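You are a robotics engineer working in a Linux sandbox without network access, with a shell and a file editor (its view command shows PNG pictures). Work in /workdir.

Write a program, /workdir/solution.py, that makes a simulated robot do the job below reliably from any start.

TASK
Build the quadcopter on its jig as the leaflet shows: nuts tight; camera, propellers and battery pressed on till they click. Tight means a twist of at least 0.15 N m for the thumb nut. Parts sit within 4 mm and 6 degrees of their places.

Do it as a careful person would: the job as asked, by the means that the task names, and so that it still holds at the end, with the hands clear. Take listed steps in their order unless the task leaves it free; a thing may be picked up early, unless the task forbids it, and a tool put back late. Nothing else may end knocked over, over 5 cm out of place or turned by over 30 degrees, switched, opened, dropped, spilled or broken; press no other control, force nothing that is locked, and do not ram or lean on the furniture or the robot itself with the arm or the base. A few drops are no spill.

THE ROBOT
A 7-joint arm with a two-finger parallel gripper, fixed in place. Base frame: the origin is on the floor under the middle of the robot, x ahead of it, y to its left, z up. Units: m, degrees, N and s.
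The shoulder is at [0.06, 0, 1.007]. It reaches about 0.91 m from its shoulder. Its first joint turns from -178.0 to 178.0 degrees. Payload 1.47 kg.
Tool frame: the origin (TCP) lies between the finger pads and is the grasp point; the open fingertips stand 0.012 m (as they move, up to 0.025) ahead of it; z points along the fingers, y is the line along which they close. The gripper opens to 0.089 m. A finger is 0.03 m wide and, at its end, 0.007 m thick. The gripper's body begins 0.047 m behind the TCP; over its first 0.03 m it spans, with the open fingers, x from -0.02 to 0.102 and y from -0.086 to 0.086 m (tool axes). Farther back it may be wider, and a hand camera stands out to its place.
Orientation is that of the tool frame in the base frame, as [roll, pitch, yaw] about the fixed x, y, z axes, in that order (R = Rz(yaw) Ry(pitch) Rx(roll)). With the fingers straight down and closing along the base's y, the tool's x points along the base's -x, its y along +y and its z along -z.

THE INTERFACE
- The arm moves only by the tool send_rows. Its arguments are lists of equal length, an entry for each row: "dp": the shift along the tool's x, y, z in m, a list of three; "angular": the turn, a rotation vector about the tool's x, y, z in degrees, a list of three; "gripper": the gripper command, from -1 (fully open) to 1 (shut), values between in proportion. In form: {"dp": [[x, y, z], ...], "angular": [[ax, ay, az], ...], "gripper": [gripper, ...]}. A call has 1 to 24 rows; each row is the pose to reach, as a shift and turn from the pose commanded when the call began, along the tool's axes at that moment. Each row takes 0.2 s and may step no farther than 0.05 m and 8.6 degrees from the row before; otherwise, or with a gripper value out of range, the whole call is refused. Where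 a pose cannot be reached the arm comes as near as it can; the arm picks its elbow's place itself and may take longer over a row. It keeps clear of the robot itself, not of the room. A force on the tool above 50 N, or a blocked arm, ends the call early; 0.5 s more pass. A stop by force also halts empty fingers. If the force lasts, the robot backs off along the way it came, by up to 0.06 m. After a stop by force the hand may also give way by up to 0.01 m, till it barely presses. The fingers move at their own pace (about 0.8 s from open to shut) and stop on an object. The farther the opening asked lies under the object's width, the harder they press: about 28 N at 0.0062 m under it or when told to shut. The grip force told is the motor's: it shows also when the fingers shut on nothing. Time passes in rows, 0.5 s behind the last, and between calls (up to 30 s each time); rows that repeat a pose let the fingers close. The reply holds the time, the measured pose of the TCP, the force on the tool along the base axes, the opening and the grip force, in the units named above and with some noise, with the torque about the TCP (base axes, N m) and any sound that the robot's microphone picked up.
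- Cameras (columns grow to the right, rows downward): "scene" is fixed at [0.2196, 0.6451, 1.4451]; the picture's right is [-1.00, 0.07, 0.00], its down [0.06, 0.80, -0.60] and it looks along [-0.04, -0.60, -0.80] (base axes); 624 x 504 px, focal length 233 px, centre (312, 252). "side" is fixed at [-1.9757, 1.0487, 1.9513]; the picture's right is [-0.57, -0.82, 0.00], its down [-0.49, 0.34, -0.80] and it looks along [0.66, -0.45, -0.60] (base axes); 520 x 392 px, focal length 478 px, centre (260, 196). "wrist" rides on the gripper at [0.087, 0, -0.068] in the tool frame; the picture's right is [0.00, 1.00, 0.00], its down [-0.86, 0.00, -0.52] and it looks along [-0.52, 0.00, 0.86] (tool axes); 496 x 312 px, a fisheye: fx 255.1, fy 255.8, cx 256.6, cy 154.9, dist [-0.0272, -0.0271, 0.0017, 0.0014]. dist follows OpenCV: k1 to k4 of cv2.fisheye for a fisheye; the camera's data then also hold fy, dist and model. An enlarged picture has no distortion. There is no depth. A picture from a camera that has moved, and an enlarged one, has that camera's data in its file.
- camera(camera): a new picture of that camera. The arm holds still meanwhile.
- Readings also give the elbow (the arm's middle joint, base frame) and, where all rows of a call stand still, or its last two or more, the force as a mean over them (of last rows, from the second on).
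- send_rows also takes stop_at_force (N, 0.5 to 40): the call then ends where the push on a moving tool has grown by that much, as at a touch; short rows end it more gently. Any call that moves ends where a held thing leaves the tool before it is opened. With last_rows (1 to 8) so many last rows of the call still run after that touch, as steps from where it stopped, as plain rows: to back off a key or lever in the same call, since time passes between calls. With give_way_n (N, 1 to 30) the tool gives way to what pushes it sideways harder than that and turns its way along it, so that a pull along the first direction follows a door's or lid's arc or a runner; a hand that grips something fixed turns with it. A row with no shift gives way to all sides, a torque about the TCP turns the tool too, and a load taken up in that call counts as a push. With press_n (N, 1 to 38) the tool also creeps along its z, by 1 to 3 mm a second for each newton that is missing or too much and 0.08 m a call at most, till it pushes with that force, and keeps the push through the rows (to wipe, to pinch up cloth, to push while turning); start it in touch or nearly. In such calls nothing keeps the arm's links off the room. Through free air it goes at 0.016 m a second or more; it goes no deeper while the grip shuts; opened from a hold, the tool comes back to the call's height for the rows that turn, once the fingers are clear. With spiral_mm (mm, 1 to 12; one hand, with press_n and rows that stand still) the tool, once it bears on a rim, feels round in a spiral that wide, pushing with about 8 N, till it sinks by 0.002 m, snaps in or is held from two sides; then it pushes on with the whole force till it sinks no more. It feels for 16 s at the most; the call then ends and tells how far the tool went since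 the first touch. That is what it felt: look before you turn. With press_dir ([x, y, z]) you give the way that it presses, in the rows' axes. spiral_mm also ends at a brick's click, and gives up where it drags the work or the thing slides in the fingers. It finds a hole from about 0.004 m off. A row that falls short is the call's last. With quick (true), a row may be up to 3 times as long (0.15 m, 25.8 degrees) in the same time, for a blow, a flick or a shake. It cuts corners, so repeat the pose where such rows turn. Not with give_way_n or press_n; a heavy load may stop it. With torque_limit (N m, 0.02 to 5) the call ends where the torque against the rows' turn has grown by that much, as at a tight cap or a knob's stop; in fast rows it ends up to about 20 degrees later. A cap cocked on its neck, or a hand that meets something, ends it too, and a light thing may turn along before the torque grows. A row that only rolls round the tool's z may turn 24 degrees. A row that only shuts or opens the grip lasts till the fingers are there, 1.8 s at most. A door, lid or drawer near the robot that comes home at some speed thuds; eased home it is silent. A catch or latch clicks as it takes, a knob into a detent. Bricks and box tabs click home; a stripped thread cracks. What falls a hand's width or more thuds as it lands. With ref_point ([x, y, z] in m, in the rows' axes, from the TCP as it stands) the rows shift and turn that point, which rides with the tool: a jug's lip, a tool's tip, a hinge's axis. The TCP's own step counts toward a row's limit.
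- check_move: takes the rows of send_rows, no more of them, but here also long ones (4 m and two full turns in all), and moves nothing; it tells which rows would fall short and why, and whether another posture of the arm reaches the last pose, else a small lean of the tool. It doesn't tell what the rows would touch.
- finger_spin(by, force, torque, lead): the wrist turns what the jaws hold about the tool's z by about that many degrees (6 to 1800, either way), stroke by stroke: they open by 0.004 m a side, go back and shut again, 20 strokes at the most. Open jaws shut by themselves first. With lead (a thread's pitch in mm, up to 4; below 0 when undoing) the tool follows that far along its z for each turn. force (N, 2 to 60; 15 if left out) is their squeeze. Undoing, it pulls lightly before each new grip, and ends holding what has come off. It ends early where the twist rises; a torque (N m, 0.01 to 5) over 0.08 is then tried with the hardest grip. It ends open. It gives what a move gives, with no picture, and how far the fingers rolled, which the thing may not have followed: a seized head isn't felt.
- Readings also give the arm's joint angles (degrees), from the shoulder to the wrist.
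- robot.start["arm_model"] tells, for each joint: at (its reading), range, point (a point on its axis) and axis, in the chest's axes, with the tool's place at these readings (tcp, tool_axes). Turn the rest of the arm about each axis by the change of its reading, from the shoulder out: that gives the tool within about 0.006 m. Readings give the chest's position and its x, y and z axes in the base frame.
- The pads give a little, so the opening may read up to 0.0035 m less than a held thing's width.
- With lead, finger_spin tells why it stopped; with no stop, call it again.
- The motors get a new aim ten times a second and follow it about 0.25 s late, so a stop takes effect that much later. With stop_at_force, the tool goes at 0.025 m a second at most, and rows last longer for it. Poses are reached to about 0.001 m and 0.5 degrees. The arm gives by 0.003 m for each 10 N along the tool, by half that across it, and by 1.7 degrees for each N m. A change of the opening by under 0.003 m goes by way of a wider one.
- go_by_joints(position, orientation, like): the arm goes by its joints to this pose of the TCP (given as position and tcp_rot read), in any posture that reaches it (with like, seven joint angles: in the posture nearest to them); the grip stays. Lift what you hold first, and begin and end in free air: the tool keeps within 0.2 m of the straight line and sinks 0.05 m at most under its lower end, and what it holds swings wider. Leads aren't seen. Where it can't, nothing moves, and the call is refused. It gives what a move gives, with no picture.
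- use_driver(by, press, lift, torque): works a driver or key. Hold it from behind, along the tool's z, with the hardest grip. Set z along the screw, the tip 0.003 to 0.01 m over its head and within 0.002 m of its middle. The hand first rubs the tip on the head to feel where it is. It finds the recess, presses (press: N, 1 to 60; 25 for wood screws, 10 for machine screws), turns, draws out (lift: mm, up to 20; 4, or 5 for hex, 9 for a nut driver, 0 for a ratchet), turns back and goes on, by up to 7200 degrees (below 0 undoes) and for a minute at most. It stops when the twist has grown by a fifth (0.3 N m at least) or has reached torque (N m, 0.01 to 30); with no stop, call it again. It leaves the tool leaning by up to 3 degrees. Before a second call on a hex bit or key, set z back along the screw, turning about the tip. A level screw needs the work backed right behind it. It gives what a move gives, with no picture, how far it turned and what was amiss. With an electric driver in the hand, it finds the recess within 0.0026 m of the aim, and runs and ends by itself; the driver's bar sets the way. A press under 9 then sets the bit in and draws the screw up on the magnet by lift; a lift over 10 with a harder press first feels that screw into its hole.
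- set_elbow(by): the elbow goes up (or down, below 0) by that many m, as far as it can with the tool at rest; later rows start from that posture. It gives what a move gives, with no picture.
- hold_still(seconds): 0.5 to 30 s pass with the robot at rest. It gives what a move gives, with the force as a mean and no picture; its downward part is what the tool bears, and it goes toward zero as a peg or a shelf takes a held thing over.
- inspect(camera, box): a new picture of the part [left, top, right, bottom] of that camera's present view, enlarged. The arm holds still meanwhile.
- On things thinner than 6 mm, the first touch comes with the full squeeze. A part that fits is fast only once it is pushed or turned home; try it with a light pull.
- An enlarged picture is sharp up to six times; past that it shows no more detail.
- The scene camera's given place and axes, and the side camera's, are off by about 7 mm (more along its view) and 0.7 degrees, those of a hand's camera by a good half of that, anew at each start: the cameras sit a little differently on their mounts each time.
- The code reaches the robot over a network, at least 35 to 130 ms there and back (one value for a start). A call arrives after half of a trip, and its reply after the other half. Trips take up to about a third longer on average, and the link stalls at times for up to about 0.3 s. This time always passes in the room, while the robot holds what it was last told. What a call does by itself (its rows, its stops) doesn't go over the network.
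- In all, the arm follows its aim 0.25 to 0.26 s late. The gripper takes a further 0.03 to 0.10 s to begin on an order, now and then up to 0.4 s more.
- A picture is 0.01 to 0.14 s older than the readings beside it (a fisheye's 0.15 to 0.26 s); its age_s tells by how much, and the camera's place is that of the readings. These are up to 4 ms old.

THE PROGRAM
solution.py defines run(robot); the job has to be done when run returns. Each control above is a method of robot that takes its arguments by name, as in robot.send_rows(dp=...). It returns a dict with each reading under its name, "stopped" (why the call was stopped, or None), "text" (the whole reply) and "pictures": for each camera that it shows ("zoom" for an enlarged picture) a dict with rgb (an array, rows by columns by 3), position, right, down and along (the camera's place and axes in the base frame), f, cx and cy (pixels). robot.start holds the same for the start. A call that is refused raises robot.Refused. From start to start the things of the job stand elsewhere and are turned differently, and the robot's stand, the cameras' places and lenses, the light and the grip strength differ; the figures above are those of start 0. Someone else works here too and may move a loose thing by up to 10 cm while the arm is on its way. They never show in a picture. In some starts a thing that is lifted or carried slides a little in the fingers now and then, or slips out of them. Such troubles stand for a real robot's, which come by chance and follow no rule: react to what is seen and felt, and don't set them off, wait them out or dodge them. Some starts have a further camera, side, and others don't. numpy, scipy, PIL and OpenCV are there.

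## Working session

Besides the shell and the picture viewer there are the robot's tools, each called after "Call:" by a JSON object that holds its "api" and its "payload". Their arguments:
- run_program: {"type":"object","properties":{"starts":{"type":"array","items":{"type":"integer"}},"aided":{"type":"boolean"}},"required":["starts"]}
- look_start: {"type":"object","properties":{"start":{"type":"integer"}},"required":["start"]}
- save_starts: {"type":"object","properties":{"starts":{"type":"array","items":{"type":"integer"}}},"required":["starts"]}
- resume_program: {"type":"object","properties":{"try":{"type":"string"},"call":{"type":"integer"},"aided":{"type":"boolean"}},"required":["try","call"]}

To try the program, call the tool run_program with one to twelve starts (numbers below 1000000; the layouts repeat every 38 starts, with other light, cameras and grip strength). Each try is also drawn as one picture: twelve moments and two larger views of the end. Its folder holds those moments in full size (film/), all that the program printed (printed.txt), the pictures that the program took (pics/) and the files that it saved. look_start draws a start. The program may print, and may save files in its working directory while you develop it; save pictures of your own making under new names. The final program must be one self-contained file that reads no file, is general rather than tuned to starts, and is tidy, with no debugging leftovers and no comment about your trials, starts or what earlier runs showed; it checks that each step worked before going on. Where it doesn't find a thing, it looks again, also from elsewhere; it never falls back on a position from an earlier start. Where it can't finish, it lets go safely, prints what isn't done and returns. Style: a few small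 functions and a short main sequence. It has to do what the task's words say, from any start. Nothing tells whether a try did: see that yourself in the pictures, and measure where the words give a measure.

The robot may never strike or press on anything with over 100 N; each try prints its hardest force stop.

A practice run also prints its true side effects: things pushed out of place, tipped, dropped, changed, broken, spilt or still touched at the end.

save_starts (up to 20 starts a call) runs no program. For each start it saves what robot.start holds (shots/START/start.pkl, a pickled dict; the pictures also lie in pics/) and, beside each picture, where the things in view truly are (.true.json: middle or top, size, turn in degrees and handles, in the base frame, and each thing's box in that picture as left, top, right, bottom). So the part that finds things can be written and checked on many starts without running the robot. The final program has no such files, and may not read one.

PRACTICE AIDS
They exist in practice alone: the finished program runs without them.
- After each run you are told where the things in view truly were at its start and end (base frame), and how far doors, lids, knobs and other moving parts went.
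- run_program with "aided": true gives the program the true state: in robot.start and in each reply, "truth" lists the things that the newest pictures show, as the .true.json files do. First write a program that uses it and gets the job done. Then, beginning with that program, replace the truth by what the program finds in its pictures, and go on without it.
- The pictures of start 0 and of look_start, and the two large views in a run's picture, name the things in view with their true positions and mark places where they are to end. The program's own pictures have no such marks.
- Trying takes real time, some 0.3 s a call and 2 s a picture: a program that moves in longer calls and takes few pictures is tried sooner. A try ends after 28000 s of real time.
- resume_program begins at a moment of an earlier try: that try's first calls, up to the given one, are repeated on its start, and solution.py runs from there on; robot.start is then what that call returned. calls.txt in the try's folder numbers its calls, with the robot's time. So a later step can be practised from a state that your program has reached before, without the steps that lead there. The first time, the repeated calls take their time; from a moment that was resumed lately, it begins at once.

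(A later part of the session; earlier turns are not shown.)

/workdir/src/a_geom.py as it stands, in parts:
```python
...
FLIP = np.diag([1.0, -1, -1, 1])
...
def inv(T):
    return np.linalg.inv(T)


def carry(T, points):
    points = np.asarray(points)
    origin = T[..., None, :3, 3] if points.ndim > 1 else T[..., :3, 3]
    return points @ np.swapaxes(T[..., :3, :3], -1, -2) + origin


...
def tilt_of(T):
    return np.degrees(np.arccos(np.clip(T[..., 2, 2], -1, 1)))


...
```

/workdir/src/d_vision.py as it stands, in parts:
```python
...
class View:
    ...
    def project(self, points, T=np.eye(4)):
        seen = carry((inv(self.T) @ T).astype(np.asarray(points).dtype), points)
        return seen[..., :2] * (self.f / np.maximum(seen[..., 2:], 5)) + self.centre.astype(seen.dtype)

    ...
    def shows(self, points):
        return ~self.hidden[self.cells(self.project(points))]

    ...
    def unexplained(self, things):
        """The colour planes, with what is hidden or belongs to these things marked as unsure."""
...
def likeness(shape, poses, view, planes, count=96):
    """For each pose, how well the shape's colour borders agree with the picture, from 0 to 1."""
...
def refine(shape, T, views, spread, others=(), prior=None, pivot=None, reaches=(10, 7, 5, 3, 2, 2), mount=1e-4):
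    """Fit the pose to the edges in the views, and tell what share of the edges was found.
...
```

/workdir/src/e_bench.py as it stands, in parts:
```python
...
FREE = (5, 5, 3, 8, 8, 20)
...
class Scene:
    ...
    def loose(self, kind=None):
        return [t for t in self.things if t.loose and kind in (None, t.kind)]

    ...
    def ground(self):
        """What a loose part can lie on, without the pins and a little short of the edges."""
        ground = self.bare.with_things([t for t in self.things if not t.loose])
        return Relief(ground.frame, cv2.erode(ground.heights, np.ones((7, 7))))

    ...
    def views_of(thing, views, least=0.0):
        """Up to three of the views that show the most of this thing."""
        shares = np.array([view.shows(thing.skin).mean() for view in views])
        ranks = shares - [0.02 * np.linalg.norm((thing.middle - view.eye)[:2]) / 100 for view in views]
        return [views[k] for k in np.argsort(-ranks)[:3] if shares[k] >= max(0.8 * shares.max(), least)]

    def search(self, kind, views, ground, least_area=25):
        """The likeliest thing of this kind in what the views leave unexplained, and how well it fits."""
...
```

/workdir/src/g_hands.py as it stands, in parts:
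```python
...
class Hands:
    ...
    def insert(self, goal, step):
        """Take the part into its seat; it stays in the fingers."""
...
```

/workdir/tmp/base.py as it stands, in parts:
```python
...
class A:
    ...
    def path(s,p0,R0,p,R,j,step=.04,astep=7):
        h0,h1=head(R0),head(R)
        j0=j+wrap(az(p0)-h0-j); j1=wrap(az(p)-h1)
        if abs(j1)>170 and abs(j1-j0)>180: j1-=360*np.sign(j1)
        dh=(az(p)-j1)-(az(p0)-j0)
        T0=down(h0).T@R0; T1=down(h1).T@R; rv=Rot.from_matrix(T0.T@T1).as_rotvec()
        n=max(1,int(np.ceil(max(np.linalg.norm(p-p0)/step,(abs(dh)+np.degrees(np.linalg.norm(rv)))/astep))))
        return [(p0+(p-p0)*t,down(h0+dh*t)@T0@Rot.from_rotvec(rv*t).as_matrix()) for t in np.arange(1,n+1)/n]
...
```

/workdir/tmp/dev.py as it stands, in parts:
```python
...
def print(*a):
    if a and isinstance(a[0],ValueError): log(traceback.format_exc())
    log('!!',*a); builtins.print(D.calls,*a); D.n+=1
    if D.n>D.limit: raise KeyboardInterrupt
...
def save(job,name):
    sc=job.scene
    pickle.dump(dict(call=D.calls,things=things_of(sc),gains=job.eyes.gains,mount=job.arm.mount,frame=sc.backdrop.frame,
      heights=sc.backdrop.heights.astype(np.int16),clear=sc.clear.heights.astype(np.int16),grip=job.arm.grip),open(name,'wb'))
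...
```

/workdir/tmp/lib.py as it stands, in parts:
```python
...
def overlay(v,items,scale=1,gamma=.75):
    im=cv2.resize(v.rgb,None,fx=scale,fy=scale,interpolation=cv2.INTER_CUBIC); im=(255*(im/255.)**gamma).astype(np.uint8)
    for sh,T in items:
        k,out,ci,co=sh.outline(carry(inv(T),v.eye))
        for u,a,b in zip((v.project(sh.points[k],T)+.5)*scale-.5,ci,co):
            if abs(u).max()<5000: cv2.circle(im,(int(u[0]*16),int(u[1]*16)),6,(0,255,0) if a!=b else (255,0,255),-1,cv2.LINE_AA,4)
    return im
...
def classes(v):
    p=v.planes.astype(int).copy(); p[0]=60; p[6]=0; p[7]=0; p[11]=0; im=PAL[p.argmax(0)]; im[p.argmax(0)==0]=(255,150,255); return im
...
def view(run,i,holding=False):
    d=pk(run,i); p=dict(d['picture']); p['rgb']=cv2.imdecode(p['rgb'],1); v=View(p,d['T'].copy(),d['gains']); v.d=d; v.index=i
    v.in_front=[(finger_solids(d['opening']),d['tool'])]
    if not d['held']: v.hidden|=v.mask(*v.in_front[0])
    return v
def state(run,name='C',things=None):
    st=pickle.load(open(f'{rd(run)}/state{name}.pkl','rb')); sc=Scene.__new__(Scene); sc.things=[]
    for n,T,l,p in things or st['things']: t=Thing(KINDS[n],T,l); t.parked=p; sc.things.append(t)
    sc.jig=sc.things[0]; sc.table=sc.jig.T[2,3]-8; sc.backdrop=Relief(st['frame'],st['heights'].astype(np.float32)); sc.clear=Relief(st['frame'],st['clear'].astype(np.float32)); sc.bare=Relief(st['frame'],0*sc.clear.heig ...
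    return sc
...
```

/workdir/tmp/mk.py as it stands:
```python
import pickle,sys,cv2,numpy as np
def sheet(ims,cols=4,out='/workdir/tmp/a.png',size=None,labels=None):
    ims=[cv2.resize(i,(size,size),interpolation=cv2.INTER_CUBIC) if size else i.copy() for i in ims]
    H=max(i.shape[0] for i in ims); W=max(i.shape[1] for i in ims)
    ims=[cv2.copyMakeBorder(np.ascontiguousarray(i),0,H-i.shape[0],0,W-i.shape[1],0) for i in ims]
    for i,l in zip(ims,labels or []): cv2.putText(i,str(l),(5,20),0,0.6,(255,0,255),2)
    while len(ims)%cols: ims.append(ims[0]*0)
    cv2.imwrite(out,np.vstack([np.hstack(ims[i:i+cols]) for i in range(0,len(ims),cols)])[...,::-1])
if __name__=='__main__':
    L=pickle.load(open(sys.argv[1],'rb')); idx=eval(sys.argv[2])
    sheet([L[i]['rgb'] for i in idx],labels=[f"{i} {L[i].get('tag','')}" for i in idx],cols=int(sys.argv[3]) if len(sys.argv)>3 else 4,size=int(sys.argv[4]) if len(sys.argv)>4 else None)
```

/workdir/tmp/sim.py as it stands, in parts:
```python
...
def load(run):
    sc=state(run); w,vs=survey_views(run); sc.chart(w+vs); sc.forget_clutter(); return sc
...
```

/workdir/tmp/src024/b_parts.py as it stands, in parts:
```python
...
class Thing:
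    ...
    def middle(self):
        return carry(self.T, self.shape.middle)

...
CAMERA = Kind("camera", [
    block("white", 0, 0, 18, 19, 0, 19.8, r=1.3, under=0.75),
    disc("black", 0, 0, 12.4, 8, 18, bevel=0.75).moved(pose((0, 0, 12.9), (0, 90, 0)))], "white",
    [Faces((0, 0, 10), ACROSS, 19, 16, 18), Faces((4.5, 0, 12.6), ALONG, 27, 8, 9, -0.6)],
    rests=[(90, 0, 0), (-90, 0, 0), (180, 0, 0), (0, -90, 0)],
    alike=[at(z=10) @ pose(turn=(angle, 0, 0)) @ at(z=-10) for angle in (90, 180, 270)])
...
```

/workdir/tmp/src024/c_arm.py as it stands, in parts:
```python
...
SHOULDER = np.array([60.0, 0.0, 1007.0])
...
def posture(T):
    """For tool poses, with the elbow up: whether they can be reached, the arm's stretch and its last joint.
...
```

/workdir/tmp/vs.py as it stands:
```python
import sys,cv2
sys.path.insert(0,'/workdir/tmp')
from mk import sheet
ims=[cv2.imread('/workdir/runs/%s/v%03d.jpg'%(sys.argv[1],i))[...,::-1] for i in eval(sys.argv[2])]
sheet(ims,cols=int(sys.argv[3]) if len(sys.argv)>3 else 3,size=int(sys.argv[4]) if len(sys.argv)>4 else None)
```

```bash
cd /workdir && grep -B14 -A14 "^ 299 .*!!" runs/025_start90/out.txt | cut -c1-250; echo ......; grep -A8 "^ 305 .*!!" runs/025_start90/out.txt | cut -c1-250;  echo ......; sed -n '/STEP 17/,/^ 905 /p' runs/025_start90/out.txt | cut -c1-230
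```

```text
 287  484.4   . send_rows 2 {} z788.9 j21,1,-22,151,1,28,-132 F [-0.6, 0.1, 0.6] M [0.0, 0.01, -0.01] o21.7 g0  
 288  485.6   . send_rows 3 {} z804.1 j21,-2,-22,151,-1,32,-131 F [0.2, -0.3, 0.1] M [-0.01, 0.03, 0.0] o21.7 g0  
 289  486.5   . send_rows 2 {} z822.5 j20,-6,-22,150,-3,35,-129 F [-0.1, 0.4, 0.2] M [0.03, -0.01, 0.0] o21.7 g0  
 290  487.4   . send_rows 1 {} z837.5 j20,-8,-22,149,-4,38,-129 F [-0.1, -0.4, 1.2] M [-0.01, -0.03, -0.02] o21.7 g0  
 291  490.3   . send_rows 9 {} z865.9 j16,-4,-30,139,19,56,-131 F [0.9, -0.8, -1.1] M [0.02, -0.04, -0.01] o88.8 g0  
 293  496.5   . send_rows 18 {} z824.0 j20,-56,-105,176,-104,12,2 F [-0.8, -0.6, -0.1] M [0.0, -0.02, -0.04] o88.8 g0  
 294  498.3   . set_elbow 0 {'by': 0.3} z824.2 j32,-41,-96,164,-148,-5,66 F [0.9, 0.3, -0.3] M [0.0, 0.03, 0.0] o88.8 g0  out of reach, approached as far as the arm can: row 1
 295  499.4   . send_rows 3 {} z824.2 j32,-42,-96,164,-149,-5,65 F [-1.0, 0.3, -1.3] M [0.0, 0.0, 0.01] o88.8 g0  
 296  499.4 check red motor arm True 0.81 0.82 [-0.16  1.07  0.07] [-0.   0.   0.4] 77 
 296  499.4 BUILT red motor arm [-0.16  1.07  0.  ] [-0.   0.   0.4] 
 296  499.4 ==== STEP 4 yellow motor arm real 649 cpu 56 mem 521
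 297  504.7   . send_rows 22 {} z828.1 j91,-25,-123,132,-156,-24,-50 F [0.8, 0.4, 0.3] M [-0.08, 0.05, -0.05] o88.8 g0  
 298  509.6   . send_rows 22 {} z832.0 j132,-45,-146,88,-176,-52,-174 F [0.6, 0.1, 0.0] M [0.0, -0.02, 0.0] o88.8 g0  out of reach, approached as far as the arm can: row 22 (row 22: joint 5, 7 at its end (1 is at the shoulder); short by 0.004 m and 6
 299  510.4   . send_rows 20 {} z833.2 j132,-45,-146,87,-176,-52,-174 F [0.4, -0.4, 1.3] M [0.03, 0.0, -0.05] o88.8 g0  out of reach, approached as far as the arm can: row 1 (row 1: joint 5, 7 at its end (1 is at the shoulder); short by 0.003 m and 7
 299  510.4 !! the arm did not get to its goal: out of reach
 300  511.4   . send_rows 11 {} z834.5 j133,-44,-147,87,-176,-52,-174 F [0.2, -0.6, 0.9] M [0.01, 0.0, 0.02] o88.8 g0  out of reach, approached as far as the arm can: row 2 (row 2: joint 5, 7 at its end (1 is at the shoulder); short by 0.007 m and 6.
 300  511.4 !! the arm did not get to its goal: out of reach
 301  512.4   . send_rows 11 {} z836.0 j134,-43,-147,87,-176,-52,-174 F [-0.3, -0.3, 0.5] M [-0.03, 0.0, 0.02] o88.8 g0  out of reach, approached as far as the arm can: row 2 (row 2: joint 5, 7 at its end (1 is at the shoulder); short by 0.007 m and 
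 301  512.4 !! the arm did not get to its goal: out of reach
 302  513.4   . send_rows 11 {} z836.7 j135,-43,-148,87,-176,-52,-174 F [0.3, -0.8, 0.2] M [-0.01, -0.01, 0.03] o88.8 g0  out of reach, approached as far as the arm can: row 2 (row 2: joint 5, 7 at its end (1 is at the shoulder); short by 0.008 m and
 302  513.4 !! the arm did not get to its goal: out of reach
 303  514.5   . send_rows 11 {} z837.8 j135,-43,-148,87,-176,-52,-174 F [-1.1, -1.1, -0.3] M [-0.02, -0.06, -0.02] o88.8 g0  out of reach, approached as far as the arm can: row 2 (row 2: joint 5, 7 at its end (1 is at the shoulder); short by 0.008 m 
 303  514.5 !! the arm did not get to its goal: out of reach
 304  515.5   . send_rows 11 {} z838.2 j135,-43,-147,87,-176,-52,-174 F [-0.4, 0.1, 0.1] M [0.02, -0.01, -0.03] o88.8 g0  out of reach, approached as far as the arm can: row 2 (row 2: joint 5, 7 at its end (1 is at the shoulder); short by 0.008 m and
 304  515.5 !! the arm did not get to its goal: out of reach
 305  516.5   . send_rows 11 {} z839.0 j135,-43,-147,87,-176,-52,-174 F [0.7, -0.4, -0.1] M [-0.01, -0.01, 0.03] o88.6 g0  out of reach, approached as far as the arm can: row 2 (row 2: joint 5, 7 at its end (1 is at the shoulder); short by 0.007 m an
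 305  516.5 !! the arm did not get to its goal: out of reach
 306  517.7   . send_rows 3 {} z950.1 j136,-36,-146,78,-174,-66,-170 F [0.0, -0.1, -0.3] M [0.05, -0.02, -0.02] o88.7 g0  
 307  519.1   . send_rows 4 {} z1073.3 j122,-8,-141,96,-160,-76,-176 F [-0.9, 0.7, 0.8] M [0.01, -0.01, -0.01] o88.7 g0  
......
 305  516.5 !! the arm did not get to its goal: out of reach
 306  517.7   . send_rows 3 {} z950.1 j136,-36,-146,78,-174,-66,-170 F [0.0, -0.1, -0.3] M [0.05, -0.02, -0.02] o88.7 g0  
 307  519.1   . send_rows 4 {} z1073.3 j122,-8,-141,96,-160,-76,-176 F [-0.9, 0.7, 0.8] M [0.01, -0.01, -0.01] o88.7 g0  
 308  525.9   . go_by_joi 0  z1070.6 j-6,-19,-1,119,-0,80,0 F [0.0, 0.2, 0.3] M [-0.01, -0.01, 0.0] o88.7 g0  
 309  527.0   . send_rows 3 {} z1070.7 j-6,-18,-1,118,-0,80,0 F [0.4, 0.0, -0.1] M [0.0, -0.01, -0.01] o88.7 g0  
 309  527.0 UNFOLD [136.0, -35.9, -146.4, 78.5, -174.3, -65.9, -170.5] [-5.7, -18.2, -0.9, 118.3, -0.2, 80.3, 0.3]
 310  529.5   . send_rows 10 {} z860.3 j-4,14,-1,119,2,43,-21 F [-0.2, 0.1, -1.0] M [-0.01, 0.0, -0.02] o88.7 g0  
 312  532.9   . send_rows 13 {} z860.9 j-2,15,4,117,-16,53,-64 F [-0.5, 0.1, 0.6] M [0.02, 0.0, 0.0] o88.7 g0  
 313  532.9 find yellow motor arm fit0.92 at[-149.  -17.    7.] t1  [78, 79]
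......
 845 1436.0 ==== STEP 17 yellow propeller real 2069 cpu 91 mem 521
 846 1439.0   . send_rows 12 {} z865.4 j-20,-8,-14,144,22,52,-123 F [0.0, -1.3, 0.5] M [0.02, 0.0, 0.0] o88.9 g0  
 848 1444.8   . send_rows 16 {} z824.1 j6,-49,-105,175,-93,4,-7 F [0.3, -0.6, -0.1] M [-0.01, -0.01, 0.02] o88.9 g0  
 849 1445.9   . set_elbow 0 {'by': 0.3} z824.0 j13,-40,-106,171,-104,-6,8 F [-0.3, -0.5, 0.4] M [0.0, 0.02, 0.01] o88.9 g0  out of reach, approached as far as the arm can: row 1
 850 1447.0   . send_rows 3 {} z825.1 j13,-38,-106,171,-104,-8,8 F [0.5, -0.4, 0.1] M [0.01, -0.03, 0.02] o88.9 g0  
 851 1447.0 check yellow motor arm True 0.75 0.74 [ 0.76 -0.23 -0.05] [ 0.  -0.  -0.9] 174 
 852 1453.1   . send_rows 22 {} z834.4 j16,73,3,30,-158,-89,62 F [-0.2, 0.3, -0.7] M [0.02, 0.01, 0.01] o88.9 g0  
 853 1453.8   . send_rows 4 {} z835.3 j17,76,2,25,-158,-92,63 F [-0.5, -0.3, 0.9] M [0.0, -0.01, 0.01] o88.9 g0  out of reach, approached as far as the arm can: row 1 (row 1: joint 6 at its end (1 is at the shoulder); short by 0.0
 855 1456.6   . send_rows 10 {} z841.3 j41,44,-19,78,-162,-64,33 F [0.2, 0.2, -0.4] M [0.02, -0.02, -0.01] o88.9 g0  
 856 1456.6 find yellow propeller fit1.03 at[ -14. -361.    1.] t1  [175, 176]
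 856 1456.6 pick yellow propeller w14 m1.03 drop0.0 pitch0 roll0 tip[-5.   0.   1.8] to [66. 75. 34.]
 857 1460.7   . send_rows 14 {} z803.5 j58,56,-40,71,-144,-65,100 F [-0.4, 0.4, -0.4] M [0.0, 0.02, -0.04] o21.5 g0  
 858 1460.7 confirm True 177 [ 0.11 -0.07  0.17] [-0.1 -0.1 -0. ]
 859 1462.1   . send_rows 3 {'stop_at_force': 5} z794.6 j58,57,-40,71,-143,-64,100 F [0.1, 0.4, 0.5] M [0.03, 0.02, -0.03] o21.5 g0  
 860 1463.3   . send_rows 3 {'stop_at_force': 5} z784.8 j57,58,-40,71,-143,-63,100 F [-1.6, -0.3, -0.6] M [-0.01, 0.01, 0.0] o21.5 g0  
 861 1465.7   . send_rows 9 {'stop_at_force': 3} z771.9 j57,59,-40,71,-143,-62,100 F [-0.4, -0.4, -0.2] M [0.03, -0.03, 0.01] o21.5 g0  
 861 1465.7    left 0.3
 862 1467.0   . send_rows 2 {} z772.0 j57,59,-40,71,-142,-62,100 F [-0.5, 0.0, 0.7] M [0.02, 0.0, -0.01] o13.2 g28  
 863 1468.4   . send_rows 4 {} z783.7 j58,58,-40,70,-143,-64,100 F [0.6, 1.1, 0.4] M [-0.01, -0.02, 0.02] o13.2 g28  
 864 1473.3   . send_rows 22 {} z845.7 j62,79,-99,127,-104,-90,175 F [-0.1, 0.4, -0.3] M [-0.03, 0.02, -0.01] o13.2 g28  
 865 1474.2   . send_rows 13 {} z843.8 j60,84,-101,128,-101,-95,175 F [0.4, -1.5, 0.5] M [0.0, -0.02, 0.01] o13.2 g28  out of reach, approached as far as the arm can: row 1 (row 1: joint 6, 7 at its end (1 is at the shoulder); sho
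 865 1474.2 !! the arm did not get to its goal: out of reach
 866 1477.7   . send_rows 13 {} z787.3 j60,72,-79,98,-107,-77,145 F [-0.1, 0.3, 0.1] M [0.02, -0.02, -0.02] o13.2 g28  
 867 1479.2   . set_elbow 0 {'by': 0.3} z787.8 j40,45,-38,93,-147,-54,170 F [0.3, -0.3, 0.8] M [0.02, 0.04, 0.0] o13.2 g28  out of reach, approached as far as the arm can: row 1
 868 1480.3   . send_rows 3 {} z784.3 j40,46,-38,93,-146,-53,170 F [-0.2, 0.0, -0.2] M [0.03, -0.03, 0.0] o13.2 g28  
 869 1480.3 held 178 0.82  | 0.82 d[-0.6  0.1 -0.6] r[-0.5  0.5 -1.4] | 0.83 d[-1.   0.2 -0.5] r[ 0.2  1.3 -1.6] 
 870 1483.1   . send_rows 11 {'stop_at_force': 2.5} z771.8 j46,51,-48,94,-135,-56,163 F [-0.7, 0.0, -0.5] M [0.0, -0.03, -0.04] o13.2 g28 STOP row 10: touch 
 870 1483.1    left 3.8
 871 1484.2   . send_rows 2 {} z771.7 j46,51,-48,94,-135,-57,163 F [0.3, 0.2, -0.6] M [0.02, 0.03, 0.03] o21.3 g0  
 872 1485.4   . send_rows 3 {} z786.1 j46,50,-49,94,-136,-58,164 F [0.1, -0.9, -0.1] M [0.05, -0.02, -0.01] o21.3 g0  
 873 1486.3   . send_rows 2 {} z803.5 j47,49,-51,93,-137,-60,164 F [0.7, 0.5, -0.3] M [0.01, -0.02, -0.02] o21.3 g0  
 873 1486.3 parked yellow propeller fit1.03 at[ -40. -176.    1.] t0 
 873 1486.3 frame [0, 1, 2, 3, 4, 5, 6, 7, 8, 9, 10, 11, 12, 13, 14, 15, 16]
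 874 1487.1   . send_rows 1 {} z824.3 j50,49,-55,92,-136,-63,164 F [0.0, 0.1, 0.5] M [0.0, -0.01, 0.0] o21.3 g0  
 875 1490.5   . send_rows 11 {} z864.1 j86,26,-116,145,-136,-34,146 F [-0.6, -0.6, 0.1] M [-0.06, 0.0, -0.02] o88.7 g0  
 876 1491.7   . set_elbow 0 {'by': 0.3} z863.9 j101,15,-123,142,-160,-28,173 F [-0.4, -0.8, 0.2] M [0.02, 0.02, 0.0] o88.7 g0  out of reach, approached as far as the arm can: row 1
 877 1492.8   . send_rows 3 {} z865.7 j102,16,-124,142,-159,-28,173 F [0.2, -0.2, 0.1] M [0.0, -0.01, 0.01] o88.7 g0  
 879 1496.1   . send_rows 13 {} z881.2 j38,66,-99,133,-115,-92,176 F [-0.8, -0.5, 0.1] M [0.0, 0.0, 0.01] o88.7 g0  
 880 1497.0   . set_elbow 0 {'by': 0.3} z881.3 j38,66,-99,133,-115,-92,176 F [1.0, 0.3, 0.1] M [0.0, -0.01, 0.02] o88.7 g0  out of reach, approached as far as the arm can: row 1
 881 1498.1   . send_rows 3 {} z882.5 j38,65,-99,133,-115,-92,176 F [0.6, -0.7, -0.6] M [-0.04, 0.04, -0.03] o88.7 g0  
 882 1498.1 check yellow motor arm True 0.67 0.67 [ 0.19 -0.25  0.12] [-0.  -0.   0.1] 180 
 883 1501.6   . send_rows 13 {} z855.5 j74,71,-93,109,-108,-82,175 F [0.7, -0.1, 0.8] M [0.01, 0.01, 0.0] o88.7 g0  
 884 1502.5   . set_elbow 0 {'by': 0.3} z855.5 j74,71,-93,109,-108,-82,175 F [0.8, -0.8, -0.3] M [-0.01, -0.01, 0.0] o88.7 g0  out of reach, approached as far as the arm can: row 1
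 885 1503.6   . send_rows 3 {} z855.6 j74,72,-93,108,-108,-83,176 F [0.2, -1.0, 0.2] M [-0.01, -0.03, 0.0] o88.7 g0  
 887 1504.9   . send_rows 11 {} z854.8 j72,83,-100,111,-98,-95,175 F [-0.1, 0.0, -0.7] M [-0.01, -0.01, -0.03] o88.7 g0  out of reach, approached as far as the arm can: row 3 (row 3: joint 6, 7 at its end (1 is at the shoulder); s
 887 1504.9 !! the arm did not get to its goal: out of reach
 888 1507.5   . send_rows 10 {} z863.0 j68,67,-109,148,-105,-65,139 F [0.0, -0.2, 1.0] M [-0.01, 0.01, -0.01] o88.7 g0  
 889 1509.0   . set_elbow 0 {'by': 0.3} z862.9 j84,29,-108,141,-143,-34,174 F [-0.8, -1.0, 0.3] M [0.01, -0.01, 0.02] o88.7 g0  out of reach, approached as far as the arm can: row 1
 890 1510.1   . send_rows 3 {} z865.3 j84,29,-109,141,-143,-34,174 F [0.8, 0.3, 0.4] M [-0.01, -0.03, -0.01] o88.7 g0  
 892 1512.6   . send_rows 13 {} z880.1 j45,75,-106,140,-107,-95,176 F [-0.2, -0.2, 0.4] M [-0.01, -0.02, 0.02] o88.7 g0  out of reach, approached as far as the arm can: row 9 (row 9: joint 6, 7 at its end (1 is at the shoulder); s
 893 1513.4   . set_elbow 0 {'by': 0.3} z880.2 j45,75,-106,140,-107,-95,175 F [0.2, 0.2, 0.2] M [0.0, 0.0, 0.01] o88.7 g0  out of reach, approached as far as the arm can: row 1
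 894 1514.2   . send_rows 4 {} z880.0 j45,75,-106,140,-107,-95,175 F [-0.7, -0.5, 0.4] M [-0.04, -0.01, 0.01] o88.7 g0  out of reach, approached as far as the arm can: row 1 (row 1: joint 6, 7 at its end (1 is at the shoulder); sh
 895 1514.2 check yellow motor arm True 0.69 0.69 [-0.07  0.01 -0.14] [-0.   0.   0.1] 183 
 896 1518.1   . send_rows 15 {} z838.9 j86,74,-97,126,-98,-68,153 F [-0.7, -0.8, 0.0] M [0.01, 0.01, -0.02] o88.7 g0  
 897 1519.5   . set_elbow 0 {'by': 0.3} z838.9 j84,39,-78,121,-131,-39,174 F [-0.2, 0.1, -0.1] M [0.05, -0.03, 0.01] o88.7 g0  out of reach, approached as far as the arm can: row 1
 898 1520.6   . send_rows 3 {} z838.3 j84,40,-78,121,-131,-39,174 F [0.6, -0.4, -1.1] M [-0.02, 0.02, 0.0] o88.7 g0  
 900 1522.5   . send_rows 13 {} z847.0 j75,83,-100,121,-93,-90,176 F [0.6, 0.2, -0.6] M [-0.03, -0.01, -0.02] o88.7 g0  out of reach, approached as far as the arm can: row 6 (row 6: joint 7 at its end (1 is at the shoulder); short
 900 1522.5 !! the arm did not get to its goal: out of reach
 901 1525.1   . send_rows 10 {} z855.8 j86,77,-115,162,-101,-63,142 F [0.3, 0.9, -0.7] M [0.03, 0.03, 0.03] o88.7 g0  
 902 1526.6   . set_elbow 0 {'by': 0.3} z855.9 j107,40,-122,155,-137,-29,176 F [-0.1, 0.2, -0.5] M [0.02, 0.04, 0.0] o88.7 g0  out of reach, approached as far as the arm can: row 1
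 903 1527.7   . send_rows 3 {} z855.8 j106,41,-122,156,-135,-29,174 F [-0.3, 0.8, 0.5] M [-0.01, -0.01, -0.01] o88.7 g0  
 905 1530.0   . send_rows 15 {} z876.0 j50,83,-109,143,-98,-95,176 F [-0.3, 0.5, -0.2] M [0.02, 0.02, 0.0] o88.7 g0  out of reach, approached as far as the arm can: row 8 (row 8: joint 6, 7 at its end (1 is at the shoulder); short
```

```bash
cd /workdir && cat > tmp/t7.py <<'E'
import sys,glob,re; sys.path.insert(0,'/workdir/tmp')
from lib import *
rows=[]
for f in sorted(glob.glob('runs/02[0-9]*/out.txt')):
    J={}
    for l in open(f):
        m=re.match(r'\s*(\d+) .* j((?:-?\d+,){6}-?\d+) ',l)
        if m: J[int(m[1])]=np.array(m[2].split(','),float)
    if not J: continue
    A=np.array(list(J.values()))
    print(f[5:-8],'j1 %4.0f %4.0f|j2 %4.0f %4.0f|j3 %4.0f %4.0f|j4 %4.0f %4.0f|j5 %4.0f %4.0f|j6 %4.0f %4.0f'%tuple(np.column_stack([A.min(0),A.max(0)])[:6].ravel()),'n(j6<15)',(A[:,5]<15).sum(),'unfolds',open(f).read().count('UNFOLD'))
    for p in sorted(glob.glob(f[:-7]+'p*.pkl')):
        d=pickle.load(open(p,'rb')); j=J.get(d['call']-1)
        if j is not None: 
            fine,st,roll=posture(d['tool']); T=d['tool']; fl=T[:3,3]-246.8*T[:3,2]-SHOULDER
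            rows.append([*j,fine,st,roll,np.hypot(*fl[:2]),fl[2],tilt_of(T@FLIP)])
R=np.array(rows); np.save('tmp/j.npy',R); print(len(R))
for lo,hi in ((150,200),(200,230),(230,260),(260,290),(290,320),(320,400),(400,700)):
    k=(R[:,8]>lo)&(R[:,8]<=hi)
    if k.any(): print(lo,hi,k.sum(),'j4 max',R[k,3].max(),'j6 pct',np.percentile(R[k,5],[0,5,50]),'|j3| pct',np.percentile(abs(R[k,2]),[50,95,100]))
print(R[np.argsort(R[:,8])[:24]].round())
E
python tmp/t7.py; python tmp/vs.py 025_start79 "[4,5,6,33,40,41]" 3 420
```

```text
024_start26 j1   25  103|j2  -39   80|j3  -26   51|j4   43  156|j5 -102   40|j6    5   92 n(j6<15) 4 unfolds 1
024_start49 j1  -24   98|j2  -38   77|j3  -39   70|j4   46  149|j5 -100   78|j6   13   99 n(j6<15) 2 unfolds 1
024_start64 j1   -1  137|j2  -42   84|j3  -50   59|j4   42  156|j5  -85  102|j6   -3  113 n(j6<15) 21 unfolds 1
025_start102 j1  -10  132|j2  -37   79|j3  -57   69|j4   39  175|j5  -96   84|j6  -17   89 n(j6<15) 10 unfolds 1
025_start76 j1  -57  119|j2  -48   71|j3  -47   81|j4   43  172|j5  -56   95|j6    2   89 n(j6<15) 2 unfolds 1
025_start77 j1  -24  161|j2  -50   61|j3  -92   68|j4   51  172|j5  -80   79|j6   14   92 n(j6<15) 1 unfolds 2
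025_start78 j1  -45   84|j2  -45   69|j3  -22   70|j4   42  175|j5  -63   75|j6   13   93 n(j6<15) 4 unfolds 1
025_start79 j1   -7   89|j2  -65   60|j3  -17   50|j4   62  170|j5  -45   37|j6   19   89 n(j6<15) 0 unfolds 1
025_start80 j1  -91   46|j2  -68   63|j3  -73   70|j4   56  177|j5  -72   68|j6   14   92 n(j6<15) 1 unfolds 1
025_start89 j1  -57  118|j2  -45   61|j3  -75   91|j4   53  175|j5  -94   50|j6   12   95 n(j6<15) 2 unfolds 1
025_start90 j1  -48  136|j2  -73   87|j3 -148   36|j4   25  178|j5 -176   67|j6  -95   91 n(j6<15) 91 unfolds 2
025_start91 j1 -169   72|j2  -51   64|j3  -31  156|j4   44  177|j5  -69   59|j6    6   89 n(j6<15) 3 unfolds 2
025_start92 j1  -10  114|j2  -33   68|j3  -56   68|j4   43  170|j5  -56   59|j6   13   97 n(j6<15) 3 unfolds 1
1954
150 200 26 j4 max 178.0 j6 pct [-31.  -30.5  22. ] |j3| pct [ 15.5  121.75 124.  ]
200 230 33 j4 max 170.0 j6 pct [-50. -50.  28.] |j3| pct [ 14.  106.6 147. ]
230 260 61 j4 max 163.0 j6 pct [-95.  14.  30.] |j3| pct [ 13.  42. 139.]
260 290 81 j4 max 158.0 j6 pct [-92.  16.  35.] |j3| pct [15. 47. 99.]
290 320 139 j4 max 152.0 j6 pct [-39.   16.9  28. ] |j3| pct [ 16.   53.3 102. ]
320 400 487 j4 max 148.0 j6 pct [-83.  17.  36.] |j3| pct [ 19.  56. 123.]
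400 700 1126 j4 max 132.0 j6 pct [-92.  26.  53.] |j3| pct [ 18.  47. 156.]
[[  32.  -42.  -96.  164. -149.   -5.   65.    0.  150. -134.  164.   -6.   44.]
 [ 106.   41. -122.  156. -135.  -29.  174.    1.  153.   78.  203.   67.   28.]
 [  -8.  -32.  -24.  176.  -24.   34. -125.    1.  153. -140.  225.   37.    2.]
 [ 105.   43. -121.  156. -132.  -31.  171.    1.  154.   78.  204.   68.   28.]
 [ 105.   43. -121.  156. -133.  -31.  172.    1.  155.   79.  205.   67.   28.]
 [  25.  -38.    0.  177.   26.   26.  -58.    1.  155.  -61.  214.   67.   20.]
 [  13.  -38. -106.  171. -104.   -8.    8.    1.  160. -133.  181.   -4.   44.]
 [   8.  -37.   21.  178.  -28.   30.   94.    1.  161.  108.  218.   41.   28.]
 [  22.  -50.   19.  176.    7.   45. -135.    1.  163. -120.  211.   97.   12.]
 [  38.  -32.    1.  175.    9.   17.  -15.    1.  166.  -18.  229.   74.   20.]
 [  37.  -31.    1.  175.  -23.   18.   43.    1.  170.   50.  229.   65.   20.]
 [  -1.  -41.  -11.  174.  -12.   52.  163.    1.  171.  156.  227.   74.    4.]
 [  22.  -31.   15.  175.  -40.   22.   87.    1.  174.   98.  224.   45.   28.]
 [  -4.  -19.    1.  173.   64.   51. -146.    1.  175. -146.  223.  -24.   44.]
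 [  15.  -36.   -9.  172.  -28.   28.   45.    1.  179.   41.  233.   93.   20.]
 [ -33.  -38.   -1.  171.   15.   45.   90.    1.  185.   88.  240.   84.   12.]
 [  56.  -24.  -16.  170.  -20.   14.   14.    1.  187.   -1.  253.   70.   20.]
 [  41.  -28.   19.  172.   -2.   17.   31.    1.  187.   51.  246.   70.   20.]
 [ 102.   16. -124.  142. -159.  -28.  173.    1.  187.   29.  245.   90.   20.]
 [  64.  -28.  -37.  172.  -24.   15.  -10.    1.  188.  -50.  246.   62.   20.]
 [  -6.  -32.   -3.  171.    5.   22.  -13.    1.  188.  -17.  245.   95.   20.]
 [ -10.  -40.  -18.  169.  -31.   49.  -94.    1.  189. -104.  239.   98.   12.]
 [  46.  -65.    7.  170.   -4.   49.   23.    1.  191.   31.  177.  188.   28.]
 [  35.  -71.   12.  170.   -7.   58.   44.    1.  192.   57.  169.  186.   28.]]
```

View /workdir/tmp/a.png

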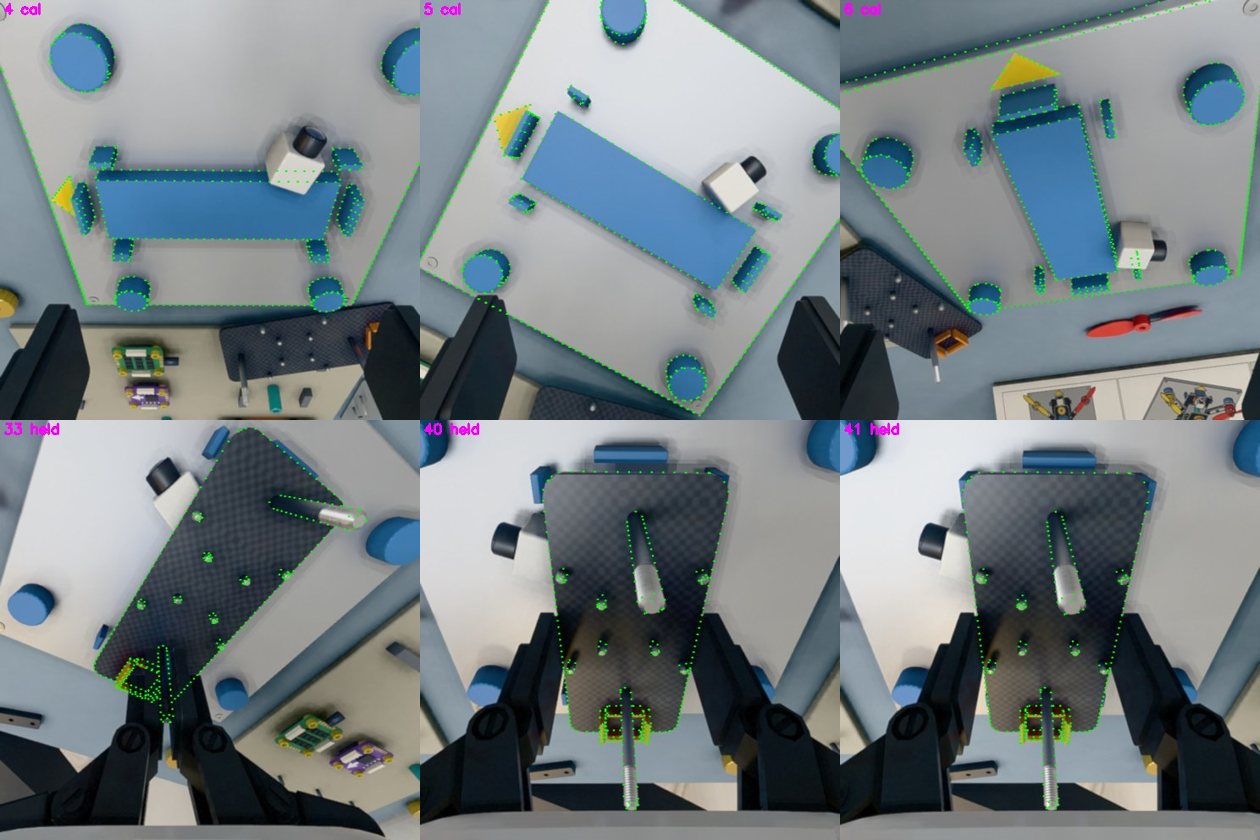

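```bash
cd /workdir && grep -h "camera" runs/025_start79/out.txt | head; cat > tmp/t8.py <<'E'
import sys,glob,re; sys.path.insert(0,'/workdir/tmp')
from lib import *
r='025_start79'; sc=state(r,'C'); cam=sc.loose(CAMERA)[0]; sc.things.remove(cam)
vs=[view(r,i) for i in range(15,30)]; cal=[view(r,i) for i in range(3,13)]
for v in cal: v.T=v.d['tool']@vs[0].d['mount']; v.eye=v.T[:3,3]
ims=[]
def rep(t,f,vv):
    print(t and carry(inv(sc.jig.T),t.middle).round(),t and tilt_of(t.T).round(),'%.2f'%f)
    if t:
        for v in sc.views_of(t,vv):
            u=v.project(t.middle[None])[0].astype(int); im=np.pad(overlay(v,[(t.shape,t.T)]),((60,60),(60,60),(0,0)))[u[1]:u[1]+120,u[0]:u[0]+120]; cl=np.pad(classes(v),((60,60),(60,60),(0,0)))[u[1]:u[1]+120,u[0]:u[0]+120]
            ims.append(cv2.resize(np.vstack([im,cl]),(160,320))); print('    ',v.index,'%.2f'%likeness(t.shape,t.T[None],v,v.unexplained(sc.things))[0], '%.2f'%refine(t.shape,t.T,[v],FREE,reaches=(2,))[1])
for k in range(3): rep(*sc.search(CAMERA,vs,sc.ground()),vs)
P=carry(sc.jig.T,(0,0,0))[None]
near=[v for v in vs if v.shows(P)[0]]; print([v.index for v in near])
for k in range(2): rep(*sc.search(CAMERA,near,sc.ground()),near)
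for k in range(2): rep(*sc.search(CAMERA,cal,sc.ground()),cal)
ims+=[0*ims[0]]*(-len(ims)%8)
cv2.imwrite('tmp/a.png',np.vstack([np.hstack(ims[k:k+8]) for k in range(0,len(ims),8)])[...,::-1])
E
python tmp/t8.py; grep -h "found camera\|lost camera\|find camera" runs/02[35]*/out.txt | cut -c1-80 | head -70
```

```text
  63   96.6    + found camera fit0.67 at[ -49. -504.    4.] t95 
[ -51. -513.  -21.] 87.0 0.78
     24 0.69 0.62
[-25. -35.  11.] 8.0 0.83
     22 0.64 0.91
     23 0.51 0.83
[-25. -38.  10.] 6.0 0.86
     22 0.64 0.99
     23 0.56 0.84
[17, 22]
[-26. -37.  10.] 2.0 0.90
     22 0.62 0.99
[-26. -37.  10.] 2.0 0.90
     22 0.62 0.99
[-26. -37.  11.] 172.0 0.85
     7 0.73 0.92
     3 0.64 0.87
     9 0.58 0.80
[-26. -37.  10.] 172.0 0.85
     7 0.73 0.91
     3 0.64 0.87
     9 0.58 0.80
  56   89.0    + found camera fit1.04 at[-143.   21.    2.] t3 
 456  787.7 find camera fit0.97 at[-142.   21.    2.] t1  [125, 126]
  61   92.7    + found camera fit0.95 at[-151.  226.    3.] t1 
 383  639.1 find camera fit1.00 at[-151.  226.    3.] t1  [105, 106]
  62   95.0    + found camera fit1.07 at[148.  13.   3.] t1 
 321  539.1 find camera fit1.06 at[148.  13.   2.] t0  [92, 93]
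  62   92.1    + found camera fit0.82 at[115. 387.   2.] t91 
 376  617.1 find camera fit0.79 at[114. 393.   6.] t90  [105, 106]
 395  651.8 find camera fit0.85 at[ 56. 269.  11.] t91  [109, 110]
 418  694.7 find camera fit0.97 at[105. 230.   8.] t0  [113, 114]
  59   89.1    + found camera fit0.99 at[-21. 421.   3.] t5 
 379  653.0 find camera fit0.98 at[-22. 421.   2.] t1  [96, 97]
 400  692.2 find camera fit1.05 at[ 19. 232.   8.] t0  [100, 101]
  62   93.3    + found camera fit1.02 at[-21. 402.   7.] t85 
 362  598.7 find camera fit0.72 at[-21. 403.   1.] t86  [100, 101]
 380  629.5 find camera fit0.94 at[ 31. 232.   8.] t93  [104, 105]
 401  665.7 find camera fit1.05 at[ 19. 219.   8.] t1  [108, 109]
  58   91.9    + found camera fit0.86 at[ 22. 310.   9.] t179 
 347  572.6 find camera fit0.93 at[ 22. 310.   8.] t0  [98, 99]
  64   98.9    + found camera fit1.05 at[169. 411.   2.] t3 
 340  557.6 find camera fit0.94 at[169. 411.   2.] t0  [96, 97]
 360  593.4 find camera fit1.01 at[ 79. 316.   8.] t1  [100, 101]
 372  612.1    + found camera fit0.80 at[ 47. 262.   9.] t1 
 376  620.7 find camera fit1.04 at[ 47. 261.   9.] t0  [105, 106]
  63   94.3    + found camera fit0.97 at[-58. 155.   8.] t3 
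 346  588.1 find camera fit1.04 at[-58. 155.   8.] t0  [96, 97]
  61   93.2    + found camera fit0.98 at[-176.  236.    2.] t2 
 450  749.4 find camera fit0.98 at[-176.  235.    2.] t1  [133, 134]
 469  783.2 find camera fit0.93 at[ 43. 232.   8.] t1  [137, 138]
  61   96.0    + found camera fit0.95 at[ 21. 310.   8.] t1 
 384  650.6 find camera fit0.95 at[ 21. 310.   8.] t0  [113, 114]
  59   88.8    + found camera fit1.00 at[-187.  270.    2.] t7 
 372  611.6 find camera fit1.04 at[-188.  270.    3.] t1  [105, 106]
 395  650.4 find camera fit0.94 at[104. 182.   8.] t0  [110, 111]
 416  686.8 find camera fit0.88 at[103. 183.   8.] t1  [115, 116]
  59   93.2    + found camera fit0.95 at[-35.  77.  10.] t5 
  63  125.2 find camera fit0.93 at[-35.  77.  11.] t0  [28, 29]
 466  826.3 find camera fit1.00 at[  21. -152.    9.] t1  [122, 123]
  60   93.4    + found camera fit0.95 at[-45. 131.   9.] t6 
 415  709.9 find camera fit0.97 at[-44. 132.   8.] t0  [117, 118]
  63   96.6    + found camera fit0.67 at[ -49. -504.    4.] t95 
  65   99.4    + found camera fit1.05 at[-59. 426.   2.] t2 
 336  572.8 find camera fit1.01 at[-60. 426.   2.] t1  [92, 93]
 354  602.0 find camera fit1.03 at[ 56. 280.   8.] t0  [96, 97]
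  65   93.8    + found camera fit0.89 at[-104.   75.    4.] t40 
  87  153.5 find camera fit0.90 at[-105.   75.    3.] t40  [34, 35]
 364  611.5 find camera fit0.99 at[-136.   19.    2.] t1  [101, 102]
  63   94.4    + found camera fit1.04 at[193. 403.   2.] t4 
 439  746.2 find camera fit0.97 at[192. 404.   2.] t0  [112, 113]
 458  779.8 find camera fit1.04 at[ 32. 266.   8.] t1  [116, 117]
  59   91.9    + found camera fit0.96 at[211. 153.   2.] t3 
 339  597.9 find camera fit0.98 at[210. 154.   2.] t1  [90, 91]
  60   94.5    + found camera fit1.04 at[-30. 407.   3.] t2 
 379  651.9 find camera fit0.97 at[-29. 408.   2.] t0  [103, 104]
 399  689.8 find camera fit1.03 at[ 66. 315.   8.] t1  [107, 108]
```

View /workdir/tmp/a.png

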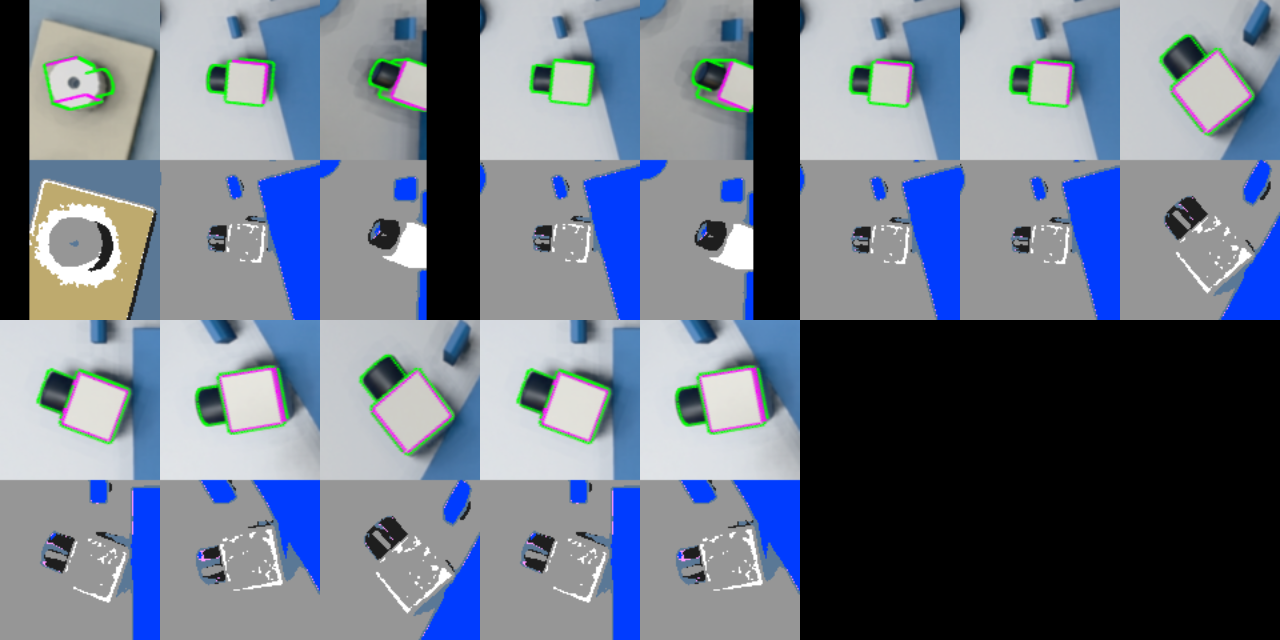

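```bash
cd /workdir && cat tmp/map.py | head -20; python tmp/map.py 025_start79 C; cp tmp/a.png tmp/b.png; python tmp/vs.py 025_start79 "[24,25,26,15]" 4 330; python - <<'E'
import cv2,numpy as np,pickle
a=cv2.imread('/workdir/tmp/a.png'); b=cv2.imread('/workdir/tmp/b.png'); b=cv2.resize(b,(a.shape[1]*2//3,int(b.shape[0]*a.shape[1]*2/3/b.shape[1])))
w=[cv2.resize(cv2.imdecode(pickle.load(open(f'/workdir/runs/025_start79/p{i:03d}.pkl','rb'))['picture']['rgb'],1)[...,::-1],(a.shape[1]-b.shape[1],b.shape[0])) for i in (13,)]
cv2.imwrite('/workdir/tmp/a.png',np.vstack([a,np.hstack([b,w[0]])]))
E
```

```text
import sys; sys.path.insert(0,'/workdir/tmp')
from lib import *
def draw(sc,tools=(),name='tmp/a.png'):
    room=sc.room(); h=room.near.heights; im=cv2.applyColorMap(np.clip(np.where(h<-100,0,40+h*1.5),0,255).astype(np.uint8),cv2.COLORMAP_JET)
    for T,c in zip(tools,((255,255,255),(0,0,0),(255,0,255))):
        for x,y in zip(*room.near.cells(carry(room.near.into@T,BODY_POINTS))): cv2.circle(im,(int(y),int(x)),2,c,-1)
    x,y=room.near.cells(carry(room.near.into,SHOULDER)); cv2.circle(im,(int(y),int(x)),9,(255,0,255),-1); cv2.imwrite(name,im)
if __name__=='__main__': draw(state(sys.argv[1],sys.argv[2]))
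```

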